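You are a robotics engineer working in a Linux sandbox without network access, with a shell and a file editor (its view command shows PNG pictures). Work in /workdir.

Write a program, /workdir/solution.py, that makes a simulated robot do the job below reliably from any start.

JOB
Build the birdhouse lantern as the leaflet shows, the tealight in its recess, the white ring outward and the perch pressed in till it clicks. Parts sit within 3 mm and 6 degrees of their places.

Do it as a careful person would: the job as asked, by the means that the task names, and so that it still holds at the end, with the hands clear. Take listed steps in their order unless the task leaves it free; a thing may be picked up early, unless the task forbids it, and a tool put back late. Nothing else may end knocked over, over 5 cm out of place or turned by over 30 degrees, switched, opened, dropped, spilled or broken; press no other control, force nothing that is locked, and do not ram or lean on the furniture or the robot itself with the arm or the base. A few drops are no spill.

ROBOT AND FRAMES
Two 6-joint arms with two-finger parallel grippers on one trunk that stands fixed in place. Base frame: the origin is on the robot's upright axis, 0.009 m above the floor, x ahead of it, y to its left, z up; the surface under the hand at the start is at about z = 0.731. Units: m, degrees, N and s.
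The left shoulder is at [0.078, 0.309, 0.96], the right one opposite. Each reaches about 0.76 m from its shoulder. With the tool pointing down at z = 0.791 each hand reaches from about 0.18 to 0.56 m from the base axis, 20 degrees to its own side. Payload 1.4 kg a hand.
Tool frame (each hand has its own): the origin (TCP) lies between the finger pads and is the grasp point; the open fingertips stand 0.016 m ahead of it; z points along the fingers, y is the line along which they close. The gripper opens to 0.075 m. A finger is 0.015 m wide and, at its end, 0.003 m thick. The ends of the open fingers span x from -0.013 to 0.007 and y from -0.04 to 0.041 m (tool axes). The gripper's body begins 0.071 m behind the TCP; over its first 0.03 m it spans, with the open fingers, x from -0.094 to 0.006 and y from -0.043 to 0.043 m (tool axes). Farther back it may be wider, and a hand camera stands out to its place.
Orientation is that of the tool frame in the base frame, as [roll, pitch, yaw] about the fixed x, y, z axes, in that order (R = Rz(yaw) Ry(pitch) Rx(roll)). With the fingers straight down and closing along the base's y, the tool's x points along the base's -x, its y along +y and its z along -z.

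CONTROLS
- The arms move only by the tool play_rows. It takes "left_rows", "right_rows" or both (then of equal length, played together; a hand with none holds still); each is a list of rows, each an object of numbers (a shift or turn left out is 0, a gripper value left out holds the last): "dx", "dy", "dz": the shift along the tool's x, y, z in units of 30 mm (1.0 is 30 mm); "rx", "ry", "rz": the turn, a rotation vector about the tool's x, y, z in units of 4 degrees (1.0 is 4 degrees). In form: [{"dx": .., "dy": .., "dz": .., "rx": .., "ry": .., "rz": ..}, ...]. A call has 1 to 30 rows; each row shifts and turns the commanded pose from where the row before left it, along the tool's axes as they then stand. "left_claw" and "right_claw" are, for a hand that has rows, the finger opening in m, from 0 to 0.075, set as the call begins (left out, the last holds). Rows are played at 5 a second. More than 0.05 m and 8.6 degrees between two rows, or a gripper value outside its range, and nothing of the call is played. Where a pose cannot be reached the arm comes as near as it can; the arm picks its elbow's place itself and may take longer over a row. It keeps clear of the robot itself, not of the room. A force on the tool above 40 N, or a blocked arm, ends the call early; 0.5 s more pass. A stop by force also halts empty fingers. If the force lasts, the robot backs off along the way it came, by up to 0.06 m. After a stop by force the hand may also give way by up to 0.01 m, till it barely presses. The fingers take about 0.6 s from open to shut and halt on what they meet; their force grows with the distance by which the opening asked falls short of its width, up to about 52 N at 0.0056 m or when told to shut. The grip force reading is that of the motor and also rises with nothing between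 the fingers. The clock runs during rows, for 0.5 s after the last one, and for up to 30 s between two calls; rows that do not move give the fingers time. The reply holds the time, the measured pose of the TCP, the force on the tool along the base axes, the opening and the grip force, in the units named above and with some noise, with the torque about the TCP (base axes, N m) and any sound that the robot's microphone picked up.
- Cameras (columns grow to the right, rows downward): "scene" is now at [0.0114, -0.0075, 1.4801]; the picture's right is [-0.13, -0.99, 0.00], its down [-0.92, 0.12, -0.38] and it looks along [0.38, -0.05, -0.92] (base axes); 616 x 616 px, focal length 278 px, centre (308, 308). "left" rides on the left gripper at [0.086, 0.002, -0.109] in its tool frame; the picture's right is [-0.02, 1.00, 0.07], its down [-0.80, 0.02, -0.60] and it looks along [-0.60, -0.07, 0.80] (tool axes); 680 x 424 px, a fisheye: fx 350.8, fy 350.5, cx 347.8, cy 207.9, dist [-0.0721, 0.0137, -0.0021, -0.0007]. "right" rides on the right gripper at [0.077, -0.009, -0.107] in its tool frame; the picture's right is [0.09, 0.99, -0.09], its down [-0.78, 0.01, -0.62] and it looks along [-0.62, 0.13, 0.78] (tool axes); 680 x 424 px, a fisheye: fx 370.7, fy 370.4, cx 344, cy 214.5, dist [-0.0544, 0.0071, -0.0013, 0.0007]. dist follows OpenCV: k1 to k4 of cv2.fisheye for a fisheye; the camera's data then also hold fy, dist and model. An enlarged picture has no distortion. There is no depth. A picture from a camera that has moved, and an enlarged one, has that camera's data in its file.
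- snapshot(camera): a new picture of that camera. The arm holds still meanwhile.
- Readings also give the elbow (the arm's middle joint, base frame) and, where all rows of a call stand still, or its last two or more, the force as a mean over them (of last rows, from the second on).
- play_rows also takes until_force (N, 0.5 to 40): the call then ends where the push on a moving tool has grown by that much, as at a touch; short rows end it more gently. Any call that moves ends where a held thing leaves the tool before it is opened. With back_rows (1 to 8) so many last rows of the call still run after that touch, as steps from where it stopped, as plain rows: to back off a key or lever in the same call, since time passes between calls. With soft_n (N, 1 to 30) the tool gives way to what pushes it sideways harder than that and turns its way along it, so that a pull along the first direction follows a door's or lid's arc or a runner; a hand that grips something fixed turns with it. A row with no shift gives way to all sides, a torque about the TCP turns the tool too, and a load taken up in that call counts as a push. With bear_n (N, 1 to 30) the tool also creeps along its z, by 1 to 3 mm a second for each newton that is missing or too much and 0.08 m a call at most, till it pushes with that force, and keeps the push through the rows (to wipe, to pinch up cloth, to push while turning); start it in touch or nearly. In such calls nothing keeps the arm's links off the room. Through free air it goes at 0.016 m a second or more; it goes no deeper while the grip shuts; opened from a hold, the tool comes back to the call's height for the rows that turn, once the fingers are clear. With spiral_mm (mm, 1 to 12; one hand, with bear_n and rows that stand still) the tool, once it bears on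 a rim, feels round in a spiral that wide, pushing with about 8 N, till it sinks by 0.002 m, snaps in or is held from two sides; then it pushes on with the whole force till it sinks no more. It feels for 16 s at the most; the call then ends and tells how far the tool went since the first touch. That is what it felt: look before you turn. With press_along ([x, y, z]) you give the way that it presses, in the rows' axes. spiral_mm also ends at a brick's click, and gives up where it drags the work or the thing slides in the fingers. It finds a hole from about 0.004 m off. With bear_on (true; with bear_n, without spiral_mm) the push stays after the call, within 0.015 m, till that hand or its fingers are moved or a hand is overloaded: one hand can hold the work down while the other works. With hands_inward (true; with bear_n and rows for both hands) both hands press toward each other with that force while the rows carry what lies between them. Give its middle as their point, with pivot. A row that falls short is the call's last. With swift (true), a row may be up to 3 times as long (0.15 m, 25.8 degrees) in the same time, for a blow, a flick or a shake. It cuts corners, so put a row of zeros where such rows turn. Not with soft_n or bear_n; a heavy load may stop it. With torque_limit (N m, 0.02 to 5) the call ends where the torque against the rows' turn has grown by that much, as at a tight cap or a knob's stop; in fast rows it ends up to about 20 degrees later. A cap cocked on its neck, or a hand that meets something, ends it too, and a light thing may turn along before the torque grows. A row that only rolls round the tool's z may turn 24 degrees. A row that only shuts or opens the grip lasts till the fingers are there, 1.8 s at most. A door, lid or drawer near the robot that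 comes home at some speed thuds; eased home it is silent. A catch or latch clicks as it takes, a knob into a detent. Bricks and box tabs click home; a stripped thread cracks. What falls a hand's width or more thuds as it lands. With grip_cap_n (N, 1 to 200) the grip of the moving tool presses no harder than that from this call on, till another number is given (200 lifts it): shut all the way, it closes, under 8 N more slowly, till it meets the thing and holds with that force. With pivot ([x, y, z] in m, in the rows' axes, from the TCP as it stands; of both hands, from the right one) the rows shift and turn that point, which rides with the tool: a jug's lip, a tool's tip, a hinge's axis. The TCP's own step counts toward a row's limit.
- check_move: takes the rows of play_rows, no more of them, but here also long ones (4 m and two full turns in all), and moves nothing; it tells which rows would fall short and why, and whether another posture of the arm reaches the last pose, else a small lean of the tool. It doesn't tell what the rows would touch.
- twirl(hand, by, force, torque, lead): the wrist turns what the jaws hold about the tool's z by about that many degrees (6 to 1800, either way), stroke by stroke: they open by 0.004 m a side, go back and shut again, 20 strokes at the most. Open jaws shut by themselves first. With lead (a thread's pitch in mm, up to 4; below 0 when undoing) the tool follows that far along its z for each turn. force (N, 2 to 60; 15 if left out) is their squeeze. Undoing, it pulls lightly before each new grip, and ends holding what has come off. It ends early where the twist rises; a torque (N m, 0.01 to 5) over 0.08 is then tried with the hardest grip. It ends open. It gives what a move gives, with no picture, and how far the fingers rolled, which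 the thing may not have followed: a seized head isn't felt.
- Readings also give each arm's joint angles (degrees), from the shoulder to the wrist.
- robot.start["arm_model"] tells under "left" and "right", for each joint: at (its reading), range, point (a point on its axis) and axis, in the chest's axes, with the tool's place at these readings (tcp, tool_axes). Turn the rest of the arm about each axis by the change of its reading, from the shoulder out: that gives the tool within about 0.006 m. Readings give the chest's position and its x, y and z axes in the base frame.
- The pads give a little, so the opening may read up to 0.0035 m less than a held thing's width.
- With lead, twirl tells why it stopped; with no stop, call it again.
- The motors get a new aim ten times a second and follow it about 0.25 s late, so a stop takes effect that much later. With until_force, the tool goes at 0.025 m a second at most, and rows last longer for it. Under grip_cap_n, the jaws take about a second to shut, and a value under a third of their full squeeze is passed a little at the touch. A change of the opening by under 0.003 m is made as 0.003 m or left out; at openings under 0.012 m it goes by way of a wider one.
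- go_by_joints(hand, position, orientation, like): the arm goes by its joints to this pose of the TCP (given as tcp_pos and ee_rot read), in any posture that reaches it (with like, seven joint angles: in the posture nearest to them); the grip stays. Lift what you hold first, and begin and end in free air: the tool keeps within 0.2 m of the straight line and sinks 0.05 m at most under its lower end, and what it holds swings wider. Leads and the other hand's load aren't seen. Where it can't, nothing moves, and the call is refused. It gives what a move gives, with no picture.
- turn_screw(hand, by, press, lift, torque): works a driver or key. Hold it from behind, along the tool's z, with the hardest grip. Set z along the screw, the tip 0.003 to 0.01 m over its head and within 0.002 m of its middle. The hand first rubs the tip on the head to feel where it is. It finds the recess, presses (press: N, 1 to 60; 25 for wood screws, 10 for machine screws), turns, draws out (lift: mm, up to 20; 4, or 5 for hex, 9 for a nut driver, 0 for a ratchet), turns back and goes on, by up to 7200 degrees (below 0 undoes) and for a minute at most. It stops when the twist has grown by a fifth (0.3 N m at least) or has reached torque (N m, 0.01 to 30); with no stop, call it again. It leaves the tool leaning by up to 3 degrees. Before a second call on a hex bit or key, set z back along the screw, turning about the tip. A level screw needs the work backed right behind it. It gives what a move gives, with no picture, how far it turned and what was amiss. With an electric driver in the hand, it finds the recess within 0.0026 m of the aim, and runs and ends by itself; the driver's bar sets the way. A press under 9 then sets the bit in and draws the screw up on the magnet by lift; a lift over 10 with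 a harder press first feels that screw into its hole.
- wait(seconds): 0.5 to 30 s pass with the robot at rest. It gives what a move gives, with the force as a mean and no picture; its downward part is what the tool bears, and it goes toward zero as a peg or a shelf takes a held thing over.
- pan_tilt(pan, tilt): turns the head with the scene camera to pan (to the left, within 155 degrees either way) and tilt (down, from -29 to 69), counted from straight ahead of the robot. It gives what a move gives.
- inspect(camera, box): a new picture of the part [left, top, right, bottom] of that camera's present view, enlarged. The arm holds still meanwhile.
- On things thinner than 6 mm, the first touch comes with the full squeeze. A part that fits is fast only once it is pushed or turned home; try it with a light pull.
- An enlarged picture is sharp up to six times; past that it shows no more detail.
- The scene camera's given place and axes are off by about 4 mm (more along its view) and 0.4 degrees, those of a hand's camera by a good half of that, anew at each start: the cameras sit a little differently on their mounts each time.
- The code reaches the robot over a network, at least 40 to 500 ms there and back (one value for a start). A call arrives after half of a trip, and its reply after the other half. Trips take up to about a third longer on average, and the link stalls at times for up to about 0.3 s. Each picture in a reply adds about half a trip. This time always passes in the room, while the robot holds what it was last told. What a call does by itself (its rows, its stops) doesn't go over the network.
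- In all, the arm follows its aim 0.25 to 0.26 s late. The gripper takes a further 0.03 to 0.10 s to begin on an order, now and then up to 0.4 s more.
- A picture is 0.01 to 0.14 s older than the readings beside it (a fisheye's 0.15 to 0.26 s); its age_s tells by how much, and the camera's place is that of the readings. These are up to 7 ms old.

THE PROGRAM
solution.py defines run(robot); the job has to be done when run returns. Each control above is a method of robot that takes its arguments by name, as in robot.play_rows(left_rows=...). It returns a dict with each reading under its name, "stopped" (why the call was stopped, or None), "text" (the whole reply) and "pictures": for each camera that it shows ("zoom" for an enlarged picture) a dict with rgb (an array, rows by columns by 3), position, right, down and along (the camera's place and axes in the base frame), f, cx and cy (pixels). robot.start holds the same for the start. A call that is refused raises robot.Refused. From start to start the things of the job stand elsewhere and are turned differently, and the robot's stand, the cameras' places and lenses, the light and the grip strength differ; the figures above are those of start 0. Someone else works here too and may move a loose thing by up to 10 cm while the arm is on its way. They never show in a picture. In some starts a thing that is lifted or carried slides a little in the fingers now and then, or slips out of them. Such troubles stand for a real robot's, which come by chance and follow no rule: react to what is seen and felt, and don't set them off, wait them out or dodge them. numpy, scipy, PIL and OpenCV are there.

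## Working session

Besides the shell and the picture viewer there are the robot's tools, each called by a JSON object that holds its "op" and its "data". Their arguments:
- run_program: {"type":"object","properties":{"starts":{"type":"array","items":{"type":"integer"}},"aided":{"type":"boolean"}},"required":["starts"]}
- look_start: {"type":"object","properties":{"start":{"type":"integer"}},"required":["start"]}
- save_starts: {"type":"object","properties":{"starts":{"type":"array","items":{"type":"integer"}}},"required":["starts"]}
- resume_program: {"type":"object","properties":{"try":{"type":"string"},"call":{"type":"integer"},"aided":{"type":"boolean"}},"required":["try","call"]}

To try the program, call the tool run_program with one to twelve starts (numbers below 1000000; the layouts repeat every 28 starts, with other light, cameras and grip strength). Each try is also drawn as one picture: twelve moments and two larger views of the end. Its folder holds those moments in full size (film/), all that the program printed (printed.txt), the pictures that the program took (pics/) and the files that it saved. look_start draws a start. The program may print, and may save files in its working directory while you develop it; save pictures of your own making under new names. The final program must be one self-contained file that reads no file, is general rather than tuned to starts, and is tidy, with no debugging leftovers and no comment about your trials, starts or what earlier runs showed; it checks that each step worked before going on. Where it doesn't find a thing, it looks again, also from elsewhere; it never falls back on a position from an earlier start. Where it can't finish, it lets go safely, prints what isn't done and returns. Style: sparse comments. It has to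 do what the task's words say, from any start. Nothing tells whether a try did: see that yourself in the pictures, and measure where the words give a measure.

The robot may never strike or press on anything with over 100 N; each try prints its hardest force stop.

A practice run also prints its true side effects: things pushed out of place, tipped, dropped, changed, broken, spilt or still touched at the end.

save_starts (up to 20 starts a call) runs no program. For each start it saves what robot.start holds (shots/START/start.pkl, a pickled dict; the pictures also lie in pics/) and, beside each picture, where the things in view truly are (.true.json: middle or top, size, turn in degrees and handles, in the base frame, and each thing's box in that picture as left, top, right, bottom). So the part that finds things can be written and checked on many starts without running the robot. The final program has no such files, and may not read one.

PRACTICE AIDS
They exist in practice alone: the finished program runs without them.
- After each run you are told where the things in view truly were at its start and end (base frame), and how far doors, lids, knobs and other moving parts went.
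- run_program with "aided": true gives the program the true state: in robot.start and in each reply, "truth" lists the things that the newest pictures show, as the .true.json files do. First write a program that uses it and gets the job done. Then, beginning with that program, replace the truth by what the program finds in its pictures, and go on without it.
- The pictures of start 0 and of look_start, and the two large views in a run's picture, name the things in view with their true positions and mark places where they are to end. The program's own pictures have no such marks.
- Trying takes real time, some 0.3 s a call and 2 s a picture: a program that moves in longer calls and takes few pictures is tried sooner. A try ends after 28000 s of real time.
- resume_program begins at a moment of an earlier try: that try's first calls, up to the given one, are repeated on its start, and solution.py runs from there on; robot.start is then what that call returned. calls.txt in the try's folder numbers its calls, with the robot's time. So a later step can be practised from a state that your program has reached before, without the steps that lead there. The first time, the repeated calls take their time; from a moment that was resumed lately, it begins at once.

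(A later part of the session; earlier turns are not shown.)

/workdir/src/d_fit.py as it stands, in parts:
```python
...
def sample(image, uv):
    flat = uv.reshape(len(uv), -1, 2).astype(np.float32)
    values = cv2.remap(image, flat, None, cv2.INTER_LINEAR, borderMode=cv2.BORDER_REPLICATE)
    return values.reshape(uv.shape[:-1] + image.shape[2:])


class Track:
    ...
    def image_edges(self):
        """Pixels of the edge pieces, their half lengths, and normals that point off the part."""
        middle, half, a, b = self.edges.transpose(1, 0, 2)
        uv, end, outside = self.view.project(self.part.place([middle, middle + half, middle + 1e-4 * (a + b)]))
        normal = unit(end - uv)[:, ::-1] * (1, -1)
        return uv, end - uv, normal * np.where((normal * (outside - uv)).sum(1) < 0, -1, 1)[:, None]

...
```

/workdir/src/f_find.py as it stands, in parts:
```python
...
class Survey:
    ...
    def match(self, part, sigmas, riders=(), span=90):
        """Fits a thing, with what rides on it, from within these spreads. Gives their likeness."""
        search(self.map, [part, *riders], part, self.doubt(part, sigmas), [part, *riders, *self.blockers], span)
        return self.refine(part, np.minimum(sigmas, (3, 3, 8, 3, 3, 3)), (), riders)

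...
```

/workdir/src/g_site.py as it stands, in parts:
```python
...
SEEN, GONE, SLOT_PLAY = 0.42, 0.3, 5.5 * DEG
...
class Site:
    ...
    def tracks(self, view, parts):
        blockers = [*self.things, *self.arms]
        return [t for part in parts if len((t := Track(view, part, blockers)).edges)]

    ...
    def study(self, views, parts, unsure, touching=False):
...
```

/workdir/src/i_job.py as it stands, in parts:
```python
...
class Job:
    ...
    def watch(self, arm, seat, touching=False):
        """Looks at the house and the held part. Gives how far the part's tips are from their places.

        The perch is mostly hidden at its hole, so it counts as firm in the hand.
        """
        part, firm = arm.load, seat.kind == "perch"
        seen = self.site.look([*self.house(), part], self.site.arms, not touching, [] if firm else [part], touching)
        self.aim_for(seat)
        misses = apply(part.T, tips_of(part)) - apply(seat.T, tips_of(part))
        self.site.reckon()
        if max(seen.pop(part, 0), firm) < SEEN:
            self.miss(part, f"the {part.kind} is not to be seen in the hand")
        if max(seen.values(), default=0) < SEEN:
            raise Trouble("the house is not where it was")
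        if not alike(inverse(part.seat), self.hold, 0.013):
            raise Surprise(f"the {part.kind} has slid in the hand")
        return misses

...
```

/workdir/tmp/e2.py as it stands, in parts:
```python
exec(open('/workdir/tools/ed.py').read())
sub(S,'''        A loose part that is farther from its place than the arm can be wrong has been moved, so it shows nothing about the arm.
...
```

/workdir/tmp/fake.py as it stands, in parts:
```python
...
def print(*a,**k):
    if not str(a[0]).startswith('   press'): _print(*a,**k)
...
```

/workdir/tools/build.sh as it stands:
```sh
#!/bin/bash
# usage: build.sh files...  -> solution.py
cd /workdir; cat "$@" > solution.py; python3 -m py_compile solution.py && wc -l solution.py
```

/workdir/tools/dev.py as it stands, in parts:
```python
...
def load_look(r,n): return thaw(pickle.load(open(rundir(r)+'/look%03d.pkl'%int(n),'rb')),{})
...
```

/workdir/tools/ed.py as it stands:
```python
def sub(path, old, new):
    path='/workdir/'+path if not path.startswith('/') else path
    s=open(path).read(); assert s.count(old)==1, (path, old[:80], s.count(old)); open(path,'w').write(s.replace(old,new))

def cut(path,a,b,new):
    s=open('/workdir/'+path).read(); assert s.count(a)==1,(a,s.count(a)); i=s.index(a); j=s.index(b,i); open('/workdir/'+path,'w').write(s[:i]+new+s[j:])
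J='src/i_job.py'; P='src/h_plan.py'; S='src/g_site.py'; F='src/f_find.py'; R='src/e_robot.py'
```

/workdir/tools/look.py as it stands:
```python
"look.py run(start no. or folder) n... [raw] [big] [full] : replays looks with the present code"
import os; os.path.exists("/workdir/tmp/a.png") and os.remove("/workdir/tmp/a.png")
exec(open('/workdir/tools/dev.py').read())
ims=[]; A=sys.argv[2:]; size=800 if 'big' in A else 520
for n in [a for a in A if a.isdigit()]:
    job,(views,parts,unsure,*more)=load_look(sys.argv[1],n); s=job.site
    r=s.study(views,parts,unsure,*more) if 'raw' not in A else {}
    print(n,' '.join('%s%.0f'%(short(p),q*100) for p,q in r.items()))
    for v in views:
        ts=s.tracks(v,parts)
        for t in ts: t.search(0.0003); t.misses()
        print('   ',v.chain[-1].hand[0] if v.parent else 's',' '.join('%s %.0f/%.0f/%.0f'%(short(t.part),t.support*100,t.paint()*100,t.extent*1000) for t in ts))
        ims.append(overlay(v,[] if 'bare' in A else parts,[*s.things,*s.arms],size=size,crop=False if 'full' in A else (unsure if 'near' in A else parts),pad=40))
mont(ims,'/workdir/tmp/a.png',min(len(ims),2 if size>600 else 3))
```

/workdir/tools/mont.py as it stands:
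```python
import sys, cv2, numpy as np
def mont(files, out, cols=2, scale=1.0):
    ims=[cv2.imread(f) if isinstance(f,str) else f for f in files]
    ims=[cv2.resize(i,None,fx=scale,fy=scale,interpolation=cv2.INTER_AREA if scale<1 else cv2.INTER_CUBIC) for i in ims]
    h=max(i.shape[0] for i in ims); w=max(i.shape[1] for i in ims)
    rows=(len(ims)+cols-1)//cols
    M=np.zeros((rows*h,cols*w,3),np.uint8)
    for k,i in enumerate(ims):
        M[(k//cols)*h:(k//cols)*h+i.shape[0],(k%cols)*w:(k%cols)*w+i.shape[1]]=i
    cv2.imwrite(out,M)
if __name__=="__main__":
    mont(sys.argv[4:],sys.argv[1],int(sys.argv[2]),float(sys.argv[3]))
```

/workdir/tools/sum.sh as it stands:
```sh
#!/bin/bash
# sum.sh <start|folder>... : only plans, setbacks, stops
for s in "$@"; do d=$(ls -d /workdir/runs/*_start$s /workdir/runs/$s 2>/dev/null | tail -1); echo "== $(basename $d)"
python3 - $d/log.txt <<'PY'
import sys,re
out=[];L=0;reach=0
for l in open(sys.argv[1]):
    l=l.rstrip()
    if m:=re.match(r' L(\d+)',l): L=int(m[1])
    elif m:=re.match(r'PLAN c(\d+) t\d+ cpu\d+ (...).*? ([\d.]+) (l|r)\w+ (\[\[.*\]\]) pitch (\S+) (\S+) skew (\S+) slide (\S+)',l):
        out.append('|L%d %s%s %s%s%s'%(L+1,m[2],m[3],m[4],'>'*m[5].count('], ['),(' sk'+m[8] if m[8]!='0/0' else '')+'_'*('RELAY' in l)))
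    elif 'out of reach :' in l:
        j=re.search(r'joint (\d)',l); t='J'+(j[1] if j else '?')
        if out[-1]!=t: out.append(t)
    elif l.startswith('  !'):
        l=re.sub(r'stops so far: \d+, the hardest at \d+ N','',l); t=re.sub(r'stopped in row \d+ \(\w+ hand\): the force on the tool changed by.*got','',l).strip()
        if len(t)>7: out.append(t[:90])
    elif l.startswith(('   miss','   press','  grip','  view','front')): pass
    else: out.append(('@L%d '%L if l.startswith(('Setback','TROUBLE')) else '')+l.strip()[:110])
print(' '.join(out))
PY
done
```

```bash
cd /workdir && ls runs/073_start516/pics/*.png | sed 's/.*\///' | awk -F_ '$1>=370 && $1<=520' | tr '\n' ' '; cat runs/073_start516/pics/401_zoom.json; grep -n "PLAN.*low" -A22 runs/074_start516/log.txt | cut -c1-200 | head -50
```

```text
371_zoom.png 373_zoom.png 374_zoom.png 375_zoom.png 379_zoom.png 380_zoom.png 381_zoom.png 392_zoom.png 393_zoom.png 401_zoom.png 402_zoom.png 407_scene.png 408_zoom.png 409_zoom.png 410_zoom.png 411_zoom.png 412_zoom.png 413_zoom.png 416_zoom.png 417_zoom.png 418_zoom.png 422_zoom.png 423_zoom.png 424_zoom.png 433_zoom.png 434_zoom.png 442_zoom.png 443_zoom.png 448_scene.png 449_zoom.png 450_zoom.png 451_zoom.png 452_zoom.png 453_zoom.png 454_zoom.png 457_zoom.png 458_zoom.png 459_zoom.png 461_zoom.png 462_zoom.png 463_zoom.png 474_zoom.png 475_zoom.png 478_zoom.png 479_zoom.png 480_zoom.png 488_zoom.png 489_zoom.png 497_zoom.png 498_zoom.png 503_scene.png 504_zoom.png 505_zoom.png 506_zoom.png 507_zoom.png 508_zoom.png 509_zoom.png 520_scene.png {"position": [0.356, 0.4312, 0.9311], "right": [0.9658, 0.2571, -0.0337], "down": [0.04, -0.0198, 0.999], "along": [0.2561, -0.9662, -0.0293], "f": 789.9, "cx": 219.0, "cy": 612.4, "age_s": 0.224}81:PLAN c230 t407 cpu57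 low wall 1.4 left [[13.0, 0.0, 69.0]] pitch 30 30 skew 0/0 slide 0 [48.  0.] 
82- L45 c236 sl walR91 gab81 ent91 low81 low68 l[-1.8 0.6 -1.2 | 0.2 0.5 -0.3] gab[0.2 -0.4 0.2 | -0.5 0.1 -0.1] ent[0.2 -0.2 -0.1 | -0.4 -0.2 -0.1] low[0.6 0.6 0.1 | 0.5 -0.2 0.2] low[0.2 0.7 0.5 | 0
83- L46 c238 l low69
84-  grip c242 3.0 mm 60.1 N
85- L47 c244 l low*58 low*[-1.1 -0.1 -0.3 | -0.1 -0.1 -0.1]
86- L48 c248 slr flo98 pos97 pos91 pos93 pos99 tea78 low*72 l[0.9 -1.9 1.0 | -0.3 -0.4 -0.3] low*[8.5 0.7 1.5 | 0.1 4.6 0.1]
87-   miss [5.8, 3.0, 15.1] [5.6, 2.3, 20.3] [0.2, -4.6, -0.7] [0, 0, 1]
88- L49 c254 slr flo98 pos97 pos96 pos92 pos98 tea78 low*74 l[0.4 2.2 -0.3 | 0.2 -0.0 0.2] low*[-0.4 -0.5 0.0 | -0.0 0.2 -0.0]
89-   miss [-2.5, -2.5, 6.3] [-2.5, -2.1, 6.1] [-0.4, 0.2, 0.4] [1, -1, -1]
90- L50 c263 lr flo90 pos96 pos95 pos93 pos94 tea76 low*73 low*[-0.1 0.6 0.2 | -0.1 -0.2 -0.0]
91-   miss [1.0, -0.4, -5.5] [1.0, -0.3, -5.4] [0.0, -0.0, 0.3] [0, 0, 0]
92- L51 c272 lr flo87 pos97 pos95 pos92 pos96 tea77 low*72 low*[-0.1 -0.5 0.1 | -0.2 -0.2 -1.2]
93-   miss [-0.9, -0.4, -75.8] [-0.9, 0.5, -76.4] [0.6, 0.5, 1.1] [3, -2, 1]
94- L52 c276 lr flo91 low80 pos96 pos92 pos96 pos95 tea75 low[-0.6 -0.9 0.5 | -0.1 0.5 0.0]
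95:PLAN c276 t521 cpu64 low wall 0.3 right [[0.0, 0.0, 67.0]] pitch 40 40 skew 0/0 slide 0 [-48.   0.] 
96- L53 c282 sr walR88 gab70 ent97 low74 r[1.6 -1.6 0.7 | -0.4 -0.3 -1.2] gab[8.1 0.2 -0.8 | 0.6 0.0 0.6] ent[6.8 -0.3 -1.1 | 0.7 -0.0 1.0] low[-0.8 -1.0 -0.9 | 1.6 0.3 -0.5]
97- L54 c284 r low74
98-  grip c288 3.0 mm 60.4 N
99- L55 c290 r low*66 low*[2.7 -0.2 -3.2 | 0.2 1.2 0.0]
100- L56 c294 slr flo94 low84 pos95 pos94 pos95 pos97 tea77 low*87 l[1.9 -3.3 3.3 | -0.8 -0.3 -0.2] r[0.7 -1.6 -0.5 | 0.7 -0.5 -0.9] low*[1.3 -0.1 -2.0 | -0.1 -0.8 0.2]
101-   miss [2.0, 5.1, 21.9] [1.9, 3.9, 20.3] [-0.4, 1.4, -1.1] [5, 5, -1]
102- L57 c300 slr flo96 low82 pos93 pos96 pos95 pos98 tea78 low*83 l[-0.6 1.4 0.2 | -0.0 -0.0 -0.0] low*[-0.4 -0.0 -0.3 | -0.0 -0.1 -0.0]
103-   miss [0.5, -0.4, 4.3] [0.5, -0.2, 4.2] [0.1, 0.1, 0.1] [-2, -2, 0]
104-  !c307 stopped in row 5 (right hand): the force on the tool changed by as much as was asked; the commanded pose now lies on the row's line, as far along as the tool got
105- L58 c311 lr flo92 low76 pos95 pos84 pos96 pos95 tea64 low*83 low*[-0.2 0.1 0.1 | 0.0 0.1 0.0]
106-   miss [0.8, 0.8, -5.3] [0.8, 0.6, -4.7] [0.2, -0.5, -0.3] [1, 1, 0]
107-  !c318 stopped in row 7 (right hand): the force on the tool changed by as much as was asked; the commanded pose now lies on the row's line, as far along as the tool got
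108- L59 c320 lr flo93 low72 pos92 pos89 pos94 pos95 tea69 low*44 low*[0.9 1.0 -0.9 | -0.7 0.2 0.8]
109-   miss [0.0, -0.5, -76.0] [0.0, -0.8, -76.1] [-1.2, -0.1, -0.3] [1, 0, 4]
110- L60 c324 lr flo88 low65 low78 pos94 pos86 pos95 pos95 tea70 r[1.2 -1.8 -1.1 | -0.0 0.0 -0.3] low[0.8 0.2 0.3 | -0.0 -0.9 -0.2]
111-SHOVE c324 floor low l 0.0 (0 -40 22)
112- L61 c329 sl flo93 low79 low78 pos94 pos96 pos94 pos96 tea78 low[-0.8 0.3 -0.1 | -0.1 0.5 0.3]
113- L62 c331 l low61
114-  grip c333 3.0 mm 59.7 N
115-shoved (5 -35 21)
116-PLAN c349 t902 cpu235 entrance wall 1.2 left [[-15.0, 0.0, 94.0]] pitch 40 40 skew 0/4 slide 0 [ 0. 40.] 
117- L63 c355 sl walR89 gab85 ent94 l[-1.2 -0.9 -3.4 | -0.1 0.5 -0.3] gab[-0.1 -0.7 -0.3 | 0.0 -0.0 -0.0] ent[0.1 -0.7 -0.3 | -0.1 -0.0 0.0]
```

```bash
cd /workdir && python3 tools/look.py 074_start516 59 big
```

```text
59 flo93 low72 pos92 pos89 pos94 pos94 tea69 low*44
    l flo 86/100/465 low 76/92/361 pos 91/100/378 pos 90/100/314 pos 95/100/317 pos 95/100/348 tea 78/75/33 low* 74/36/160
    r flo 97/100/102 pos 96/100/130 pos 100/100/79 pos 98/100/85 tea 84/75/130 low* 100/18/13
```

View /workdir/tmp/a.png

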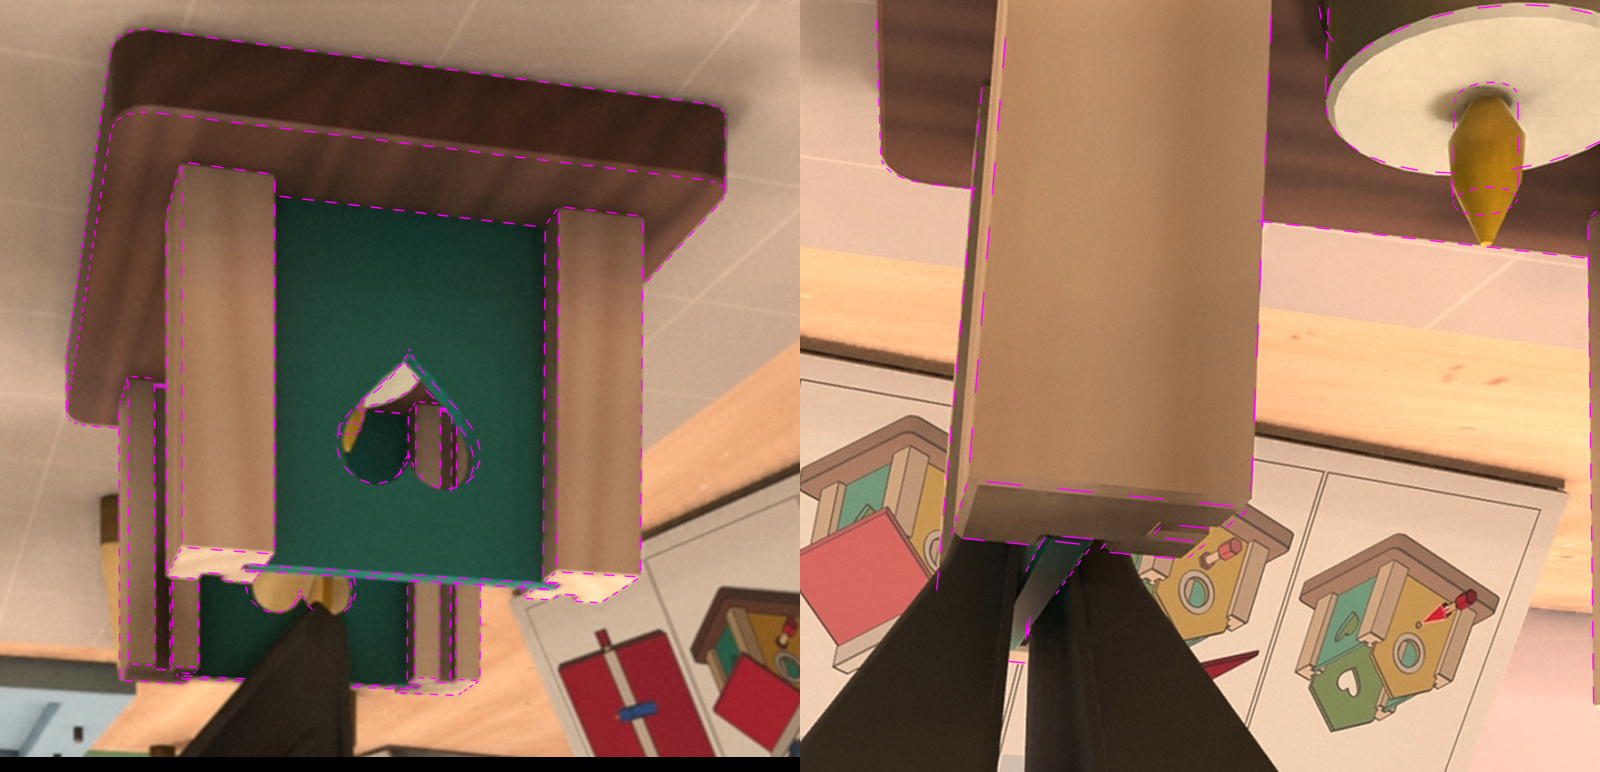

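```bash
cd /workdir && cat > tmp/g2.py <<'EOF'
exec(open('/workdir/tools/dev.py').read())
job,(views,parts,unsure,*more)=load_look('074_start516',59); s=job.site
s.study(views,parts,unsure,*more)
t=s.tracks(views[0],unsure)[0]; uv,_,n=t.image_edges()
px=sample(t.view.rgb,(uv-n*max(1.5,0.0012*t.density))[None,t.outline])
print(np.c_[px[0],cv2.cvtColor(px.astype('f4')/255,cv2.COLOR_RGB2HSV)[0]].round(2)[::3])
EOF
python3 tmp/g2.py; cat > tmp/g3.py <<'EOF'
import re,glob,collections
rows=[]
for f in sorted(glob.glob('/workdir/runs/0[5-7]*/log.txt')):
    d=f.split('/')[3]
    if d<'060': continue
    for l in open(f):
        if m:=re.match(r' L(\d+) c\d+ (\w*) (.*)',l):
            for k,v in re.findall(r'(\w{3})\*(\d+)',l):
                if k!='per' and int(v)<50: rows.append((k,int(v),d,m[1],m[2]))
for r in sorted(rows): print(*r,end=' | ')
EOF
python3 tmp/g3.py
```

```text
[[ 46.    40.    28.    40.     0.39   0.18]
 [ 32.    38.    25.    87.69   0.34   0.15]
 [ 52.    71.    55.   129.47   0.27   0.28]
 [ 14.    34.    25.   153.     0.59   0.13]
 [167.   124.    70.    33.4    0.58   0.65]
 [ 29.    26.    18.    43.64   0.38   0.11]
 [ 25.    60.    46.   156.     0.58   0.24]
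 [ 24.    53.    38.   148.97   0.55   0.21]
 [ 40.    40.    21.    60.     0.47   0.16]
 [148.   113.    67.    34.07   0.55   0.58]]
bir 30 065_start270 130 slr | bir 36 060_start73 109 lr | bir 37 060_start73 108 lr | bir 38 060_start73 107 lr | bir 41 065_start270 132 slr | bir 42 065_start270 136 slr | bir 44 060_start73 106 r | bir 46 065_start270 133 slr | bir 49 066_start319 136 r | gab 47 063_start239 71 l | gab 48 066_start323 78 l | low 28 065_start295 63 lr | low 34 065_start295 70 lr | low 44 065_start273 56 lr | low 44 074_start516 59 lr | low 46 065_start295 74 lr | low 47 066_start329 67 lr | 
```

```bash
cd /workdir && cat > tmp/e3.py <<'EOF'
exec(open('/workdir/tools/ed.py').read())
sub(J,'''        The perch is mostly hidden at its hole, so it counts as firm in the hand.
''','''        The perch is mostly hidden at its hole, so it counts as firm in the hand. A low wall may hide between its posts.
''')
sub(J,'''        if max(seen.pop(part, 0), firm) < SEEN:
''','''        if seen.pop(part, 0) < SEEN and not (firm or touching and part.kind == "low wall"):
''')
EOF
python3 tmp/e3.py; python3 tmp/dr.py 2>&1 | tail -30; cat tmp/dr.py; grep -h -A0 "^DRAG.*tealight\|^dragged" runs/0[67]*/log.txt | head -0; for f in runs/0[67]*/log.txt; do if grep -q "^DRAG.*tealight" $f; then echo $f $(grep -h "^DRAG.*tealight\|^dragged\|Setback.*tealight" $f | cut -c1-48 | head -8 | tr '\n' ';'); fi; done
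```

```text
exec(open('/workdir/tools/dev.py').read())
import re
for d in sys.argv[1:]:
    L=open(f'runs/{d}/log.txt').read().split('\n')
    if not os.path.exists(f'runs/{d}/trace.pkl'): continue
    tr=pickle.load(open(f'runs/{d}/trace.pkl','rb'))
    for i,l in enumerate(L):
        if l.startswith('DRAG') and 'tealight' in l:
            hand=l.split()[3]; looks=[m for x in L[i:i+40] if (m:=re.match(r' L(\d+) c(\d+)',x))][:2]; n,c0=int(looks[1][1]),int(looks[1][2])
            res=next(x for x in L[i:] if x.startswith('dragged'))
            job,a=load_look(d,n); s=job.site; s.study(*a); arm=s.arms[HANDS.index(hand)]; (t,)=s.all_of('tealight')
            tips=lambda:(lambda p:(p[p[:,2].argmin()]-t.place(Z*0.0186))*1000)(apply(arm.T,FINGERTIPS))
            print(d,l[l.index('['):],res[8:22],'q',(joints_of(hand,arm.read)[0]/DEG).round(),'lead',(lead_for(hand,arm.read,-8*Z)[:3]*1000).round())
            out=[]
            for c in [c for c in sorted(tr) if c>c0][:14]:
                arm.note(tr[c]); out.append('%s f%s'%(tips().round().astype(int).tolist(),arm.force.round().astype(int).tolist()))
                if norm(tips()[:2])>28: break
            print('    ',*out[-8:])
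runs/060_start82/log.txt DRAG c17 tealight left [-120. 0.] 8N;dragged [-89.9 -4.3 0.6 | -0.0 -0.0 6.7];
runs/062_start207/log.txt DRAG c17 tealight left [ -75. -130.] 8N;dragged [-21.3 -49.3 -1.0 | 0.0 -0.0 0.5];DRAG c42 tealight right [-106. -106.] 8N;dragged [-77.9 -84.9 -0.9 | -0.0 0.0 6.7];
runs/066_start319/log.txt DRAG c17 tealight left [ -90. -156.] 8N;dragged [-74.7 -151.2 -2.9 | 0.0 -0.0 1.9];
runs/068_start375/log.txt DRAG c17 tealight left [ -75. -130.] 8N;dragged [-63.6 -122.7 1.2 | 0.0 -0.0 -0.8];DRAG c44 tealight right [-90. 0.] 8N;dragged [-71.6 2.4 -1.9 | -0.0 0.0 0.7];dragged [13.9 -67.9 0.0 | 0.0 0.0 -59.2];
runs/068_start381/log.txt DRAG c17 tealight left [-8. 29.] 8N;dragged [-6.6 18.6 -3.4 | -0.0 -0.0 -4.0];
runs/068_start390/log.txt DRAG c17 tealight right [-64. -64.] 8N;dragged [-51.9 -38.4 37.5 | -35.0 156.3 -9.0];Setback: there is no way to take the tealight to;Setback: there is no way to take the tealight to;Setback: there is no way to take the tealight to;
runs/071_start431/log.txt DRAG c17 tealight left [ -90. -156.] 8N;dragged [-70.3 -145.6 -0.3 | 0.0 -0.0 2.7];
runs/071_start446/log.txt DRAG c17 tealight left [-60. 0.] 8N;dragged [-43.3 -4.4 4.5 | 0.0 -0.0 6.7];DRAG c43 tealight left [-90. 0.] 8N;dragged [-1.5 -0.3 18.9 | 22.9 -121.6 -123.5];Setback: there is no way to take the tealight to;Setback: there is no way to take the tealight to;Setback: there is no way to take the tealight to;
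runs/072_start446/log.txt DRAG c17 tealight left [-120. 0.] 8N;dragged [-92.3 -3.2 5.2 | 0.0 -0.0 -7.5];DRAG c47 tealight left [-26. 15.] 8N;dragged [-21.8 6.7 0.2 | -0.0 0.0 -1.1];
runs/072_start459/log.txt DRAG c17 tealight left [ -90. -156.] 8N;dragged [0.7 -25.9 -3.6 | -0.0 -0.0 6.6];DRAG c46 tealight left [ -90. -156.] 8N;dragged [-79.0 -146.7 0.2 | 0.0 0.0 1.9];Setback: the tealight does not go in;dragged [-15.1 8.0 0.3 | 0.0 -0.0 -12.2];
runs/072_start470/log.txt DRAG c17 tealight left [-90. 0.] 8N;dragged [-73.9 -6.1 -0.1 | 0.0 -0.0 -3.5];
runs/072_start474/log.txt DRAG c17 tealight left [-120. 0.] 8N;dragged [-44.8 -0.6 -2.5 | 0.0 -0.0 -1.0];DRAG c61 tealight left [-60. 0.] 8N;dragged [-44.6 -1.2 0.0 | 0.0 -0.0 -1.8];
runs/074_start558/log.txt DRAG c17 tealight left [-120. 0.] 8N;Setback: the tealight is not where it was;Setback: there is no way to take the tealight to;Setback: there is no way to take the tealight to;Setback: there is no way to take the tealight to;
```

```bash
cd /workdir && tools/build.sh src/*.py exp/hook.py && awk 'length>130' src/*.py | head; cp -r src old/src_v17; du -sh runs; df -h /workdir | tail -1
```

```text
2938 solution.py
8.6G	runs
/dev/vda        252G   11G   71G  14% /
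```

{"op": "run_program", "data": {"starts": [558,550,566,553,556,570]}}

```text
start 558: the program ran to its end; ended at 1000 s after 712 calls; force stops 0; side effects: none; picture: runs/075_start558/film.png
truly, at the start (base frame, m): birdhouse floor middle [0.341, -0.016, 0.755], turned 88.0 degrees; corner post middle [0.496, 0.281, 0.796], turned 109.0 degrees; corner post middle [0.557, 0.302, 0.796], turned -161.0 degrees; corner post middle [0.515, 0.225, 0.796], turned -166.0 degrees; corner post middle [0.577, 0.246, 0.796], turned -161.0 degrees; entrance wall middle [0.575, -0.2, 0.813], turned -100.0 degrees; low wall middle [0.513, -0.189, 0.791], turned 80.0 degrees; low wall middle [0.494, -0.298, 0.791], turned 80.0 degrees; gable wall middle [0.556, -0.309, 0.813], turned -100.0 degrees; roof middle [0.387, 0.192, 0.784], turned -83.0 degrees; wooden bird middle [0.526, 0.024, 0.771], turned 6.0 degrees; battery tealight middle [0.779, 0.181, 0.765], turned 104.0 degrees; perch middle [0.484, -0.019, 0.754], turned -125.0 degrees; warp roller middle [0.365, 0.462, 0.763], turned -20.0 degrees; napkin holder middle [0.352, -0.495, 0.76], turned -96.0 degrees; warp roller middle [0.447, 0.45, 0.763], turned -11.0 degrees
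truly, at the end (base frame, m): birdhouse floor middle [0.34, -0.095, 0.755], turned 64.0 degrees; corner post middle [0.324, -0.032, 0.796], turned 67.0 degrees; corner post middle [0.356, -0.157, 0.796], turned -114.0 degrees; corner post middle [0.281, -0.121, 0.796], turned 152.0 degrees; entrance wall middle [0.377, -0.112, 0.824], turned 64.0 degrees; low wall middle [0.361, -0.05, 0.802], turned -25.0 degrees; low wall middle [0.318, -0.139, 0.802], turned -25.0 degrees; gable wall middle [0.303, -0.077, 0.824], turned -116.0 degrees; roof middle [0.34, -0.095, 0.869], turned -115.0 degrees; wooden bird middle [0.339, -0.098, 0.919], turned 64.0 degrees; perch middle [0.394, -0.12, 0.802], turned 63.0 degrees; warp roller middle [0.365, 0.462, 0.763], turned -20.0 degrees; napkin holder middle [0.352, -0.495, 0.76], turned -96.0 degrees; bead cup middle [0.378, 0.621, 0.758], turned -51.0 degrees; thumb nut middle [0.383, 0.714, 0.754], turned -67.0 degrees; warp roller middle [0.447, 0.45, 0.763], turned -11.0 degrees

start 550: the program ran to its end; ended at 1047 s after 764 calls; force stops 0; side effects: none; picture: runs/075_start550/film.png
truly, at the start (base frame, m): birdhouse floor middle [0.523, -0.062, 0.741], turned 152.0 degrees; corner post middle [0.419, -0.338, 0.785], turned 57.0 degrees; corner post middle [0.367, -0.294, 0.785], turned 148.0 degrees; corner post middle [0.459, -0.291, 0.785], turned 137.0 degrees; corner post middle [0.407, -0.247, 0.785], turned -32.0 degrees; entrance wall middle [0.698, 0.16, 0.802], turned 64.0 degrees; low wall middle [0.707, 0.027, 0.779], turned -116.0 degrees; low wall middle [0.758, 0.131, 0.779], turned -116.0 degrees; gable wall middle [0.647, 0.056, 0.802], turned 64.0 degrees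; roof middle [0.548, 0.181, 0.772], turned 52.0 degrees; wooden bird middle [0.35, 0.027, 0.758], turned -25.0 degrees; battery tealight middle [0.308, -0.167, 0.752], turned -88.0 degrees; perch middle [0.386, -0.068, 0.74], turned -100.0 degrees; post rack middle [0.447, -0.253, 0.741], turned 49.0 degrees; bead handle middle [0.344, -0.444, 0.751], turned -30.0 degrees; warp roller middle [0.655, 0.399, 0.748], turned -54.0 degrees
truly, at the end (base frame, m): birdhouse floor middle [0.526, -0.058, 0.741], turned 151.0 degrees; corner post middle [0.502, 0.006, 0.785], turned 59.0 degrees; corner post middle [0.46, -0.071, 0.785], turned 151.0 degrees; corner post middle [0.551, -0.121, 0.785], turned -121.0 degrees; corner post middle [0.593, -0.045, 0.785], turned -27.0 degrees; entrance wall middle [0.505, -0.095, 0.813], turned -29.0 degrees; low wall middle [0.572, -0.082, 0.791], turned -119.0 degrees; low wall middle [0.481, -0.032, 0.791], turned 61.0 degrees; gable wall middle [0.547, -0.019, 0.813], turned -29.0 degrees; roof middle [0.526, -0.057, 0.861], turned 151.0 degrees; wooden bird middle [0.522, -0.055, 0.913], turned -29.0 degrees; battery tealight middle [0.526, -0.058, 0.763], turned -77.0 degrees; perch middle [0.496, -0.112, 0.791], turned -29.0 degrees; napkin holder middle [0.131, -0.411, 0.747], turned -128.0 degrees; bead handle middle [0.309, -0.549, 0.751], turned -46.0 degrees; bead handle middle [0.344, -0.444, 0.751], turned -30.0 degrees

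start 566: the program ran to its end; ended at 955 s after 693 calls; force stops 0; side effects: none; picture: runs/075_start566/film.png
truly, at the start (base frame, m): birdhouse floor middle [0.472, -0.078, 0.754], turned 40.0 degrees; corner post middle [0.675, 0.106, 0.795], turned 56.0 degrees; corner post middle [0.728, 0.069, 0.795], turned -41.0 degrees; corner post middle [0.642, 0.057, 0.795], turned -26.0 degrees; corner post middle [0.695, 0.021, 0.795], turned 146.0 degrees; entrance wall middle [0.453, -0.283, 0.811], turned -124.0 degrees; low wall middle [0.401, -0.249, 0.79], turned 56.0 degrees; low wall middle [0.341, -0.34, 0.79], turned 56.0 degrees; gable wall middle [0.393, -0.374, 0.811], turned -124.0 degrees; roof middle [0.527, 0.122, 0.783], turned -108.0 degrees; wooden bird middle [0.372, 0.029, 0.769], turned -3.0 degrees; battery tealight middle [0.342, -0.129, 0.764], turned 137.0 degrees; perch middle [0.298, -0.08, 0.753], turned -129.0 degrees; wall rack middle [0.399, -0.313, 0.755], turned -124.0 degrees; warp roller middle [0.609, 0.323, 0.762], turned -39.0 degrees; leaflet middle [0.601, -0.375, 0.886], turned -129.0 degrees
truly, at the end (base frame, m): birdhouse floor middle [0.475, -0.081, 0.754], turned 41.0 degrees; corner post middle [0.486, -0.018, 0.795], turned 42.0 degrees; corner post middle [0.539, -0.081, 0.795], turned -52.0 degrees; corner post middle [0.465, -0.144, 0.795], turned -137.0 degrees; corner post middle [0.411, -0.082, 0.795], turned 130.0 degrees; entrance wall middle [0.448, -0.051, 0.822], turned -139.0 degrees; low wall middle [0.438, -0.113, 0.801], turned -50.0 degrees; low wall middle [0.513, -0.049, 0.801], turned 131.0 degrees; gable wall middle [0.501, -0.112, 0.822], turned -139.0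 degrees; roof middle [0.474, -0.081, 0.867], turned -139.0 degrees; wooden bird middle [0.478, -0.078, 0.916], turned -140.0 degrees; battery tealight middle [0.475, -0.081, 0.775], turned -48.0 degrees; perch middle [0.436, -0.037, 0.8], turned -139.0 degrees; napkin holder middle [0.059, -0.422, 0.76], turned -133.0 degrees; bead handle middle [0.227, -0.549, 0.764], turned -55.0 degrees; bead handle middle [0.192, -0.641, 0.764], turned -66.0 degrees

start 553: the program ran to its end; ended at 1080 s after 732 calls; force stops 0; side effects: none; picture: runs/075_start553/film.png
truly, at the start (base frame, m): birdhouse floor middle [0.519, -0.077, 0.741], turned -134.0 degrees; corner post middle [0.716, 0.142, 0.781], turned 146.0 degrees; corner post middle [0.77, 0.108, 0.781], turned -33.0 degrees; corner post middle [0.685, 0.094, 0.781], turned 57.0 degrees; corner post middle [0.738, 0.059, 0.781], turned 141.0 degrees; entrance wall middle [0.42, -0.344, 0.797], turned -124.0 degrees; low wall middle [0.429, -0.221, 0.776], turned 56.0 degrees; low wall middle [0.369, -0.31, 0.776], turned 56.0 degrees; gable wall middle [0.48, -0.255, 0.797], turned -124.0 degrees; roof middle [0.498, 0.142, 0.769], turned 151.0 degrees; wooden bird middle [0.39, -0.011, 0.757], turned 56.0 degrees; battery tealight middle [0.35, -0.08, 0.751], turned -62.0 degrees; perch middle [0.308, -0.233, 0.74], turned -83.0 degrees; wall rack middle [0.426, -0.283, 0.742], turned -124.0 degrees; warp roller middle [0.569, 0.397, 0.748], turned 8.0 degrees; leaflet middle [0.71, -0.324, 0.875], turned -122.0 degrees
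truly, at the end (base frame, m): birdhouse floor middle [0.521, -0.075, 0.741], turned -134.0 degrees; corner post middle [0.459, -0.081, 0.781], turned 135.0 degrees; corner post middle [0.526, -0.013, 0.782], turned 48.0 degrees; corner post middle [0.517, -0.138, 0.781], turned -133.0 degrees; entrance wall middle [0.55, -0.102, 0.808], turned 46.0 degrees; low wall middle [0.487, -0.11, 0.787], turned -44.0 degrees; low wall middle [0.555, -0.04, 0.787], turned 136.0 degrees; gable wall middle [0.492, -0.047, 0.808], turned -134.0 degrees; roof middle [0.521, -0.075, 0.852], turned 47.0 degrees; wooden bird middle [0.518, -0.078, 0.901], turned 48.0 degrees; battery tealight middle [0.521, -0.076, 0.762], turned -16.0 degrees; perch middle [0.563, -0.115, 0.787], turned 46.0 degrees; napkin holder middle [0.162, -0.456, 0.747], turned -123.0 degrees; bead handle middle [0.304, -0.664, 0.751], turned -43.0 degrees; bead handle middle [0.403, -0.55, 0.751], turned -39.0 degrees; leaflet middle [0.356, -0.83, 0.875], turned -143.0 degrees

start 556: the program ran to its end; ended at 883 s after 733 calls; force stops 0; side effects: none; picture: runs/075_start556/film.png
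truly, at the start (base frame, m): birdhouse floor middle [0.455, -0.072, 0.756], turned -46.0 degrees; corner post middle [0.619, 0.136, 0.797], turned 83.0 degrees; corner post middle [0.682, 0.128, 0.797], turned 173.0 degrees; corner post middle [0.611, 0.078, 0.797], turned -179.0 degrees; corner post middle [0.675, 0.07, 0.797], turned 166.0 degrees; entrance wall middle [0.445, -0.378, 0.813], turned -112.0 degrees; low wall middle [0.43, -0.254, 0.792], turned 68.0 degrees; low wall middle [0.389, -0.355, 0.792], turned 68.0 degrees; gable wall middle [0.486, -0.277, 0.813], turned -112.0 degrees; roof middle [0.476, 0.135, 0.785], turned -117.0 degrees; wooden bird middle [0.32, -0.061, 0.772], turned -152.0 degrees; battery tealight middle [0.601, -0.135, 0.766], turned 148.0 degrees; perch middle [0.368, -0.181, 0.755], turned -94.0 degrees; napkin holder middle [0.15, -0.483, 0.762], turned -126.0 degrees; bead handle middle [0.381, -0.526, 0.766], turned -80.0 degrees; bead handle middle [0.272, -0.673, 0.766], turned -32.0 degrees
truly, at the end (base frame, m): birdhouse floor middle [0.473, -0.068, 0.756], turned -45.0 degrees; corner post middle [0.479, -0.131, 0.797], turned -135.0 degrees; corner post middle [0.41, -0.063, 0.797], turned 135.0 degrees; entrance wall middle [0.444, -0.098, 0.824], turned -45.0 degrees; low wall middle [0.438, -0.035, 0.802], turned 45.0 degrees; low wall middle [0.507, -0.102, 0.802], turned 45.0 degrees; gable wall middle [0.501, -0.04, 0.824], turned 135.0 degrees; roof middle [0.473, -0.068, 0.869], turned 135.0 degrees; wooden bird middle [0.469, -0.065, 0.917], turned -46.0 degrees; battery tealight middle [0.473, -0.069, 0.777], turned 114.0 degrees; perch middle [0.431, -0.11, 0.802], turned -45.0 degrees; napkin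 holder middle [0.15, -0.483, 0.762], turned -126.0 degrees; bead handle middle [0.272, -0.673, 0.766], turned -32.0 degrees; bead handle middle [0.381, -0.526, 0.766], turned -80.0 degrees

start 570: the program ran to its end; ended at 979 s after 661 calls; force stops 0; side effects: none; picture: runs/075_start570/film.png
truly, at the start (base frame, m): birdhouse floor middle [0.494, 0.051, 0.753], turned -88.0 degrees; corner post middle [0.517, 0.354, 0.793], turned 167.0 degrees; corner post middle [0.579, 0.348, 0.793], turned 175.0 degrees; corner post middle [0.512, 0.297, 0.793], turned -90.0 degrees; corner post middle [0.574, 0.292, 0.793], turned -87.0 degrees; entrance wall middle [0.67, -0.182, 0.809], turned -91.0 degrees; low wall middle [0.611, -0.075, 0.788], turned 89.0 degrees; low wall middle [0.609, -0.181, 0.788], turned 89.0 degrees; gable wall middle [0.671, -0.075, 0.809], turned -91.0 degrees; roof middle [0.357, 0.222, 0.781], turned -71.0 degrees; wooden bird middle [0.504, -0.091, 0.768], turned 64.0 degrees; battery tealight middle [0.444, -0.087, 0.763], turned 38.0 degrees; perch middle [0.529, -0.174, 0.752], turned -74.0 degrees; post rack middle [0.541, 0.275, 0.753], turned -95.0 degrees; warp roller middle [0.22, 0.435, 0.761], turned 14.0 degrees; spring comb middle [0.453, 0.442, 0.763], turned 10.0 degrees
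truly, at the end (base frame, m): birdhouse floor middle [0.476, 0.074, 0.753], turned -110.0 degrees; corner post middle [0.455, 0.133, 0.793], turned 72.0 degrees; corner post middle [0.422, 0.044, 0.793], turned 158.0 degrees; corner post middle [0.53, 0.105, 0.793], turned -22.0 degrees; entrance wall middle [0.438, 0.088, 0.819], turned -111.0 degrees; low wall middle [0.493, 0.119, 0.798], turned -21.0 degrees; roof middle [0.476, 0.074, 0.863], turned -110.0 degrees; wooden bird middle [0.478, 0.079, 0.911], turned -111.0 degrees; battery tealight middle [0.476, 0.073, 0.773], turned -23.0 degrees; perch middle [0.422, 0.094, 0.798], turned -111.0 degrees; warp roller middle [0.22, 0.435, 0.761], turned 14.0 degrees; bead cup middle [0.278, 0.583, 0.757], turned -46.0 degrees; warp roller middle [0.381, 0.469, 0.761], turned 11.0 degrees
```

```bash
cd /workdir && bash tools/sum.sh 558 550 566 553 556 570
```

```text
== 075_start558
DRAG c17 tealight left [-120.    0.] 8N HUNT c56 tealight / 3 13 79 None [689. 166. 755.] lean 0  3s dragged [-94.0 -22.1 -0.7 | -0.0 -0.0 7.7] DRAG c56 tealight left [-85. -85.] 8N dragged [-72.5 -80.1 -1.0 | 0.0 -0.0 -6.4] |L9 tea1.1 l |L17 pos0.0 l |L29 pos0.0 l |L39 pos0.0 l |L49 pos0.0 l |L57 low0.1 r |L65 low0.1 r SHOVE c458 floor low r 0.0 (0 -80 -22) shoved (2 -78 -22) |L77 ent2.2 r sk0/3 |L85 gab0.4 r |L93 per7.4 r !c619 heard: snap |L104 roo0.2 l ROOF off -0.5 |L114 bir1.4 r ROOF off -0.3 UNDONE [] END calls 712 scale 0.977 level 0.7545
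== 075_start550
|L1 tea0.2 r |L12 pos0.0 r |L21 pos0.1 r |L29 pos0.1 r |L37 pos0.2 r |L45 roo2.9 l SHOVE c252 wall rack gab r 8.9 (-78 45 -21) shoved (-73 43 -22) SHOVE c281 wall rack gab l 0.0 (-78 45 -10) shoved (-75 48 -10) |L54 low6.6 r sk0/-12 |L70 low11.2 l> sk-10/0 |L81 ent4.1 l sk0/-1 SHOVE c508 wall rack gab l 0.7 (-40 0 -21) shoved (-35 7 -20) |L91 gab1.6 l |L105 per3.4 r !c667 heard: snap |L117 roo0.3 r ROOF off 0.7 |L127 bir1.7 l ROOF off -0.6 UNDONE [] END calls 764 scale 1.027 level 0.7245
== 075_start566
|L1 tea0.1 r SHOVE c55 post rack pos l 2.1 (-20 35 9) shoved (-9 30 9) |L11 pos0.2 l |L25 pos3.5 l |L33 pos7.5 l sk15/0 |L41 pos7.9 l>> |L57 low0.2 r |L65 low5.3 r> |L76 ent0.0 r |L84 gab0.1 r |L92 per5.4 r_ |L97 per2.2 l !c585 heard: snap |L107 roo0.3 l ROOF off 0.6 |L116 bir6.3 l> ROOF off 0.3 UNDONE [] END calls 693 scale 0.973 level 0.7441
== 075_start553
|L1 tea0.3 r @L1 Setback: the tealight is not where it was HUNT c32 tealight / 19 89 None [249. -74. 755.] lean 0  2s |L2 tea0.3 r SHOVE c70 post rack pos l 5.4 (-35 20 9) shoved (-22 18 17) |L12 pos0.6 l |L20 pos0.4 l |L28 pos3.1 l |L36 pos10.5 l>> |L50 low0.2 r |L58 low5.4 r> |L71 ent7.7 r>> |L87 gab0.1 r |L97 per11.2 r_ |L102 per7.5 r !c635 heard: snap |L114 roo0.3 l ROOF off -0.7 |L124 bir0.1 r ROOF off 0.5 UNDONE [] END calls 732 scale 0.950 level 0.7400
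== 075_start556
|L1 tea0.6 r SHOVE c56 post rack pos l 2.1 (-20 35 -9) shoved (-20 33 -8) |L11 pos0.1 l |L19 pos0.1 l |L27 pos7.8 l>> |L41 pos8.6 l>> |L55 low0.2 r |L63 low0.3 r |L71 ent0.3 r |L79 gab2.0 r |L89 per6.1 r_ |L94 per2.6 r !c577 heard: snap stopped in row 1 (right hand): the arm was blocked; the commanded pose i |L108 roo6.5 l> ROOF off 0.3 |L120 bir8.3 r> ROOF off 0.2 UNDONE [] END calls 733 scale 0.968 level 0.7355
== 075_start570
|L1 tea0.5 l |L9 pos0.0 l |L21 pos0.0 l |L29 pos0.1 l |L37 pos0.1 l SHOVE c237 wall rack low r 3.0 (-35 -20 -10) shoved (-29 -9 -9) |L47 low0.6 r |L55 low1.8 r sk0/-12 SHOVE c347 floor low l 0.0 (-28 28 -22) shoved (-23 25 -23) |L65 ent0.7 r |L73 gab1.8 r sk0/-6 |L81 per7.8 r_ |L86 per3.7 l !c531 heard: snap |L96 roo0.2 l ROOF off -0.7 |L105 bir9.2 r>> ROOF off 0.1 UNDONE [] END calls 661 scale 0.947 level 0.7399
```

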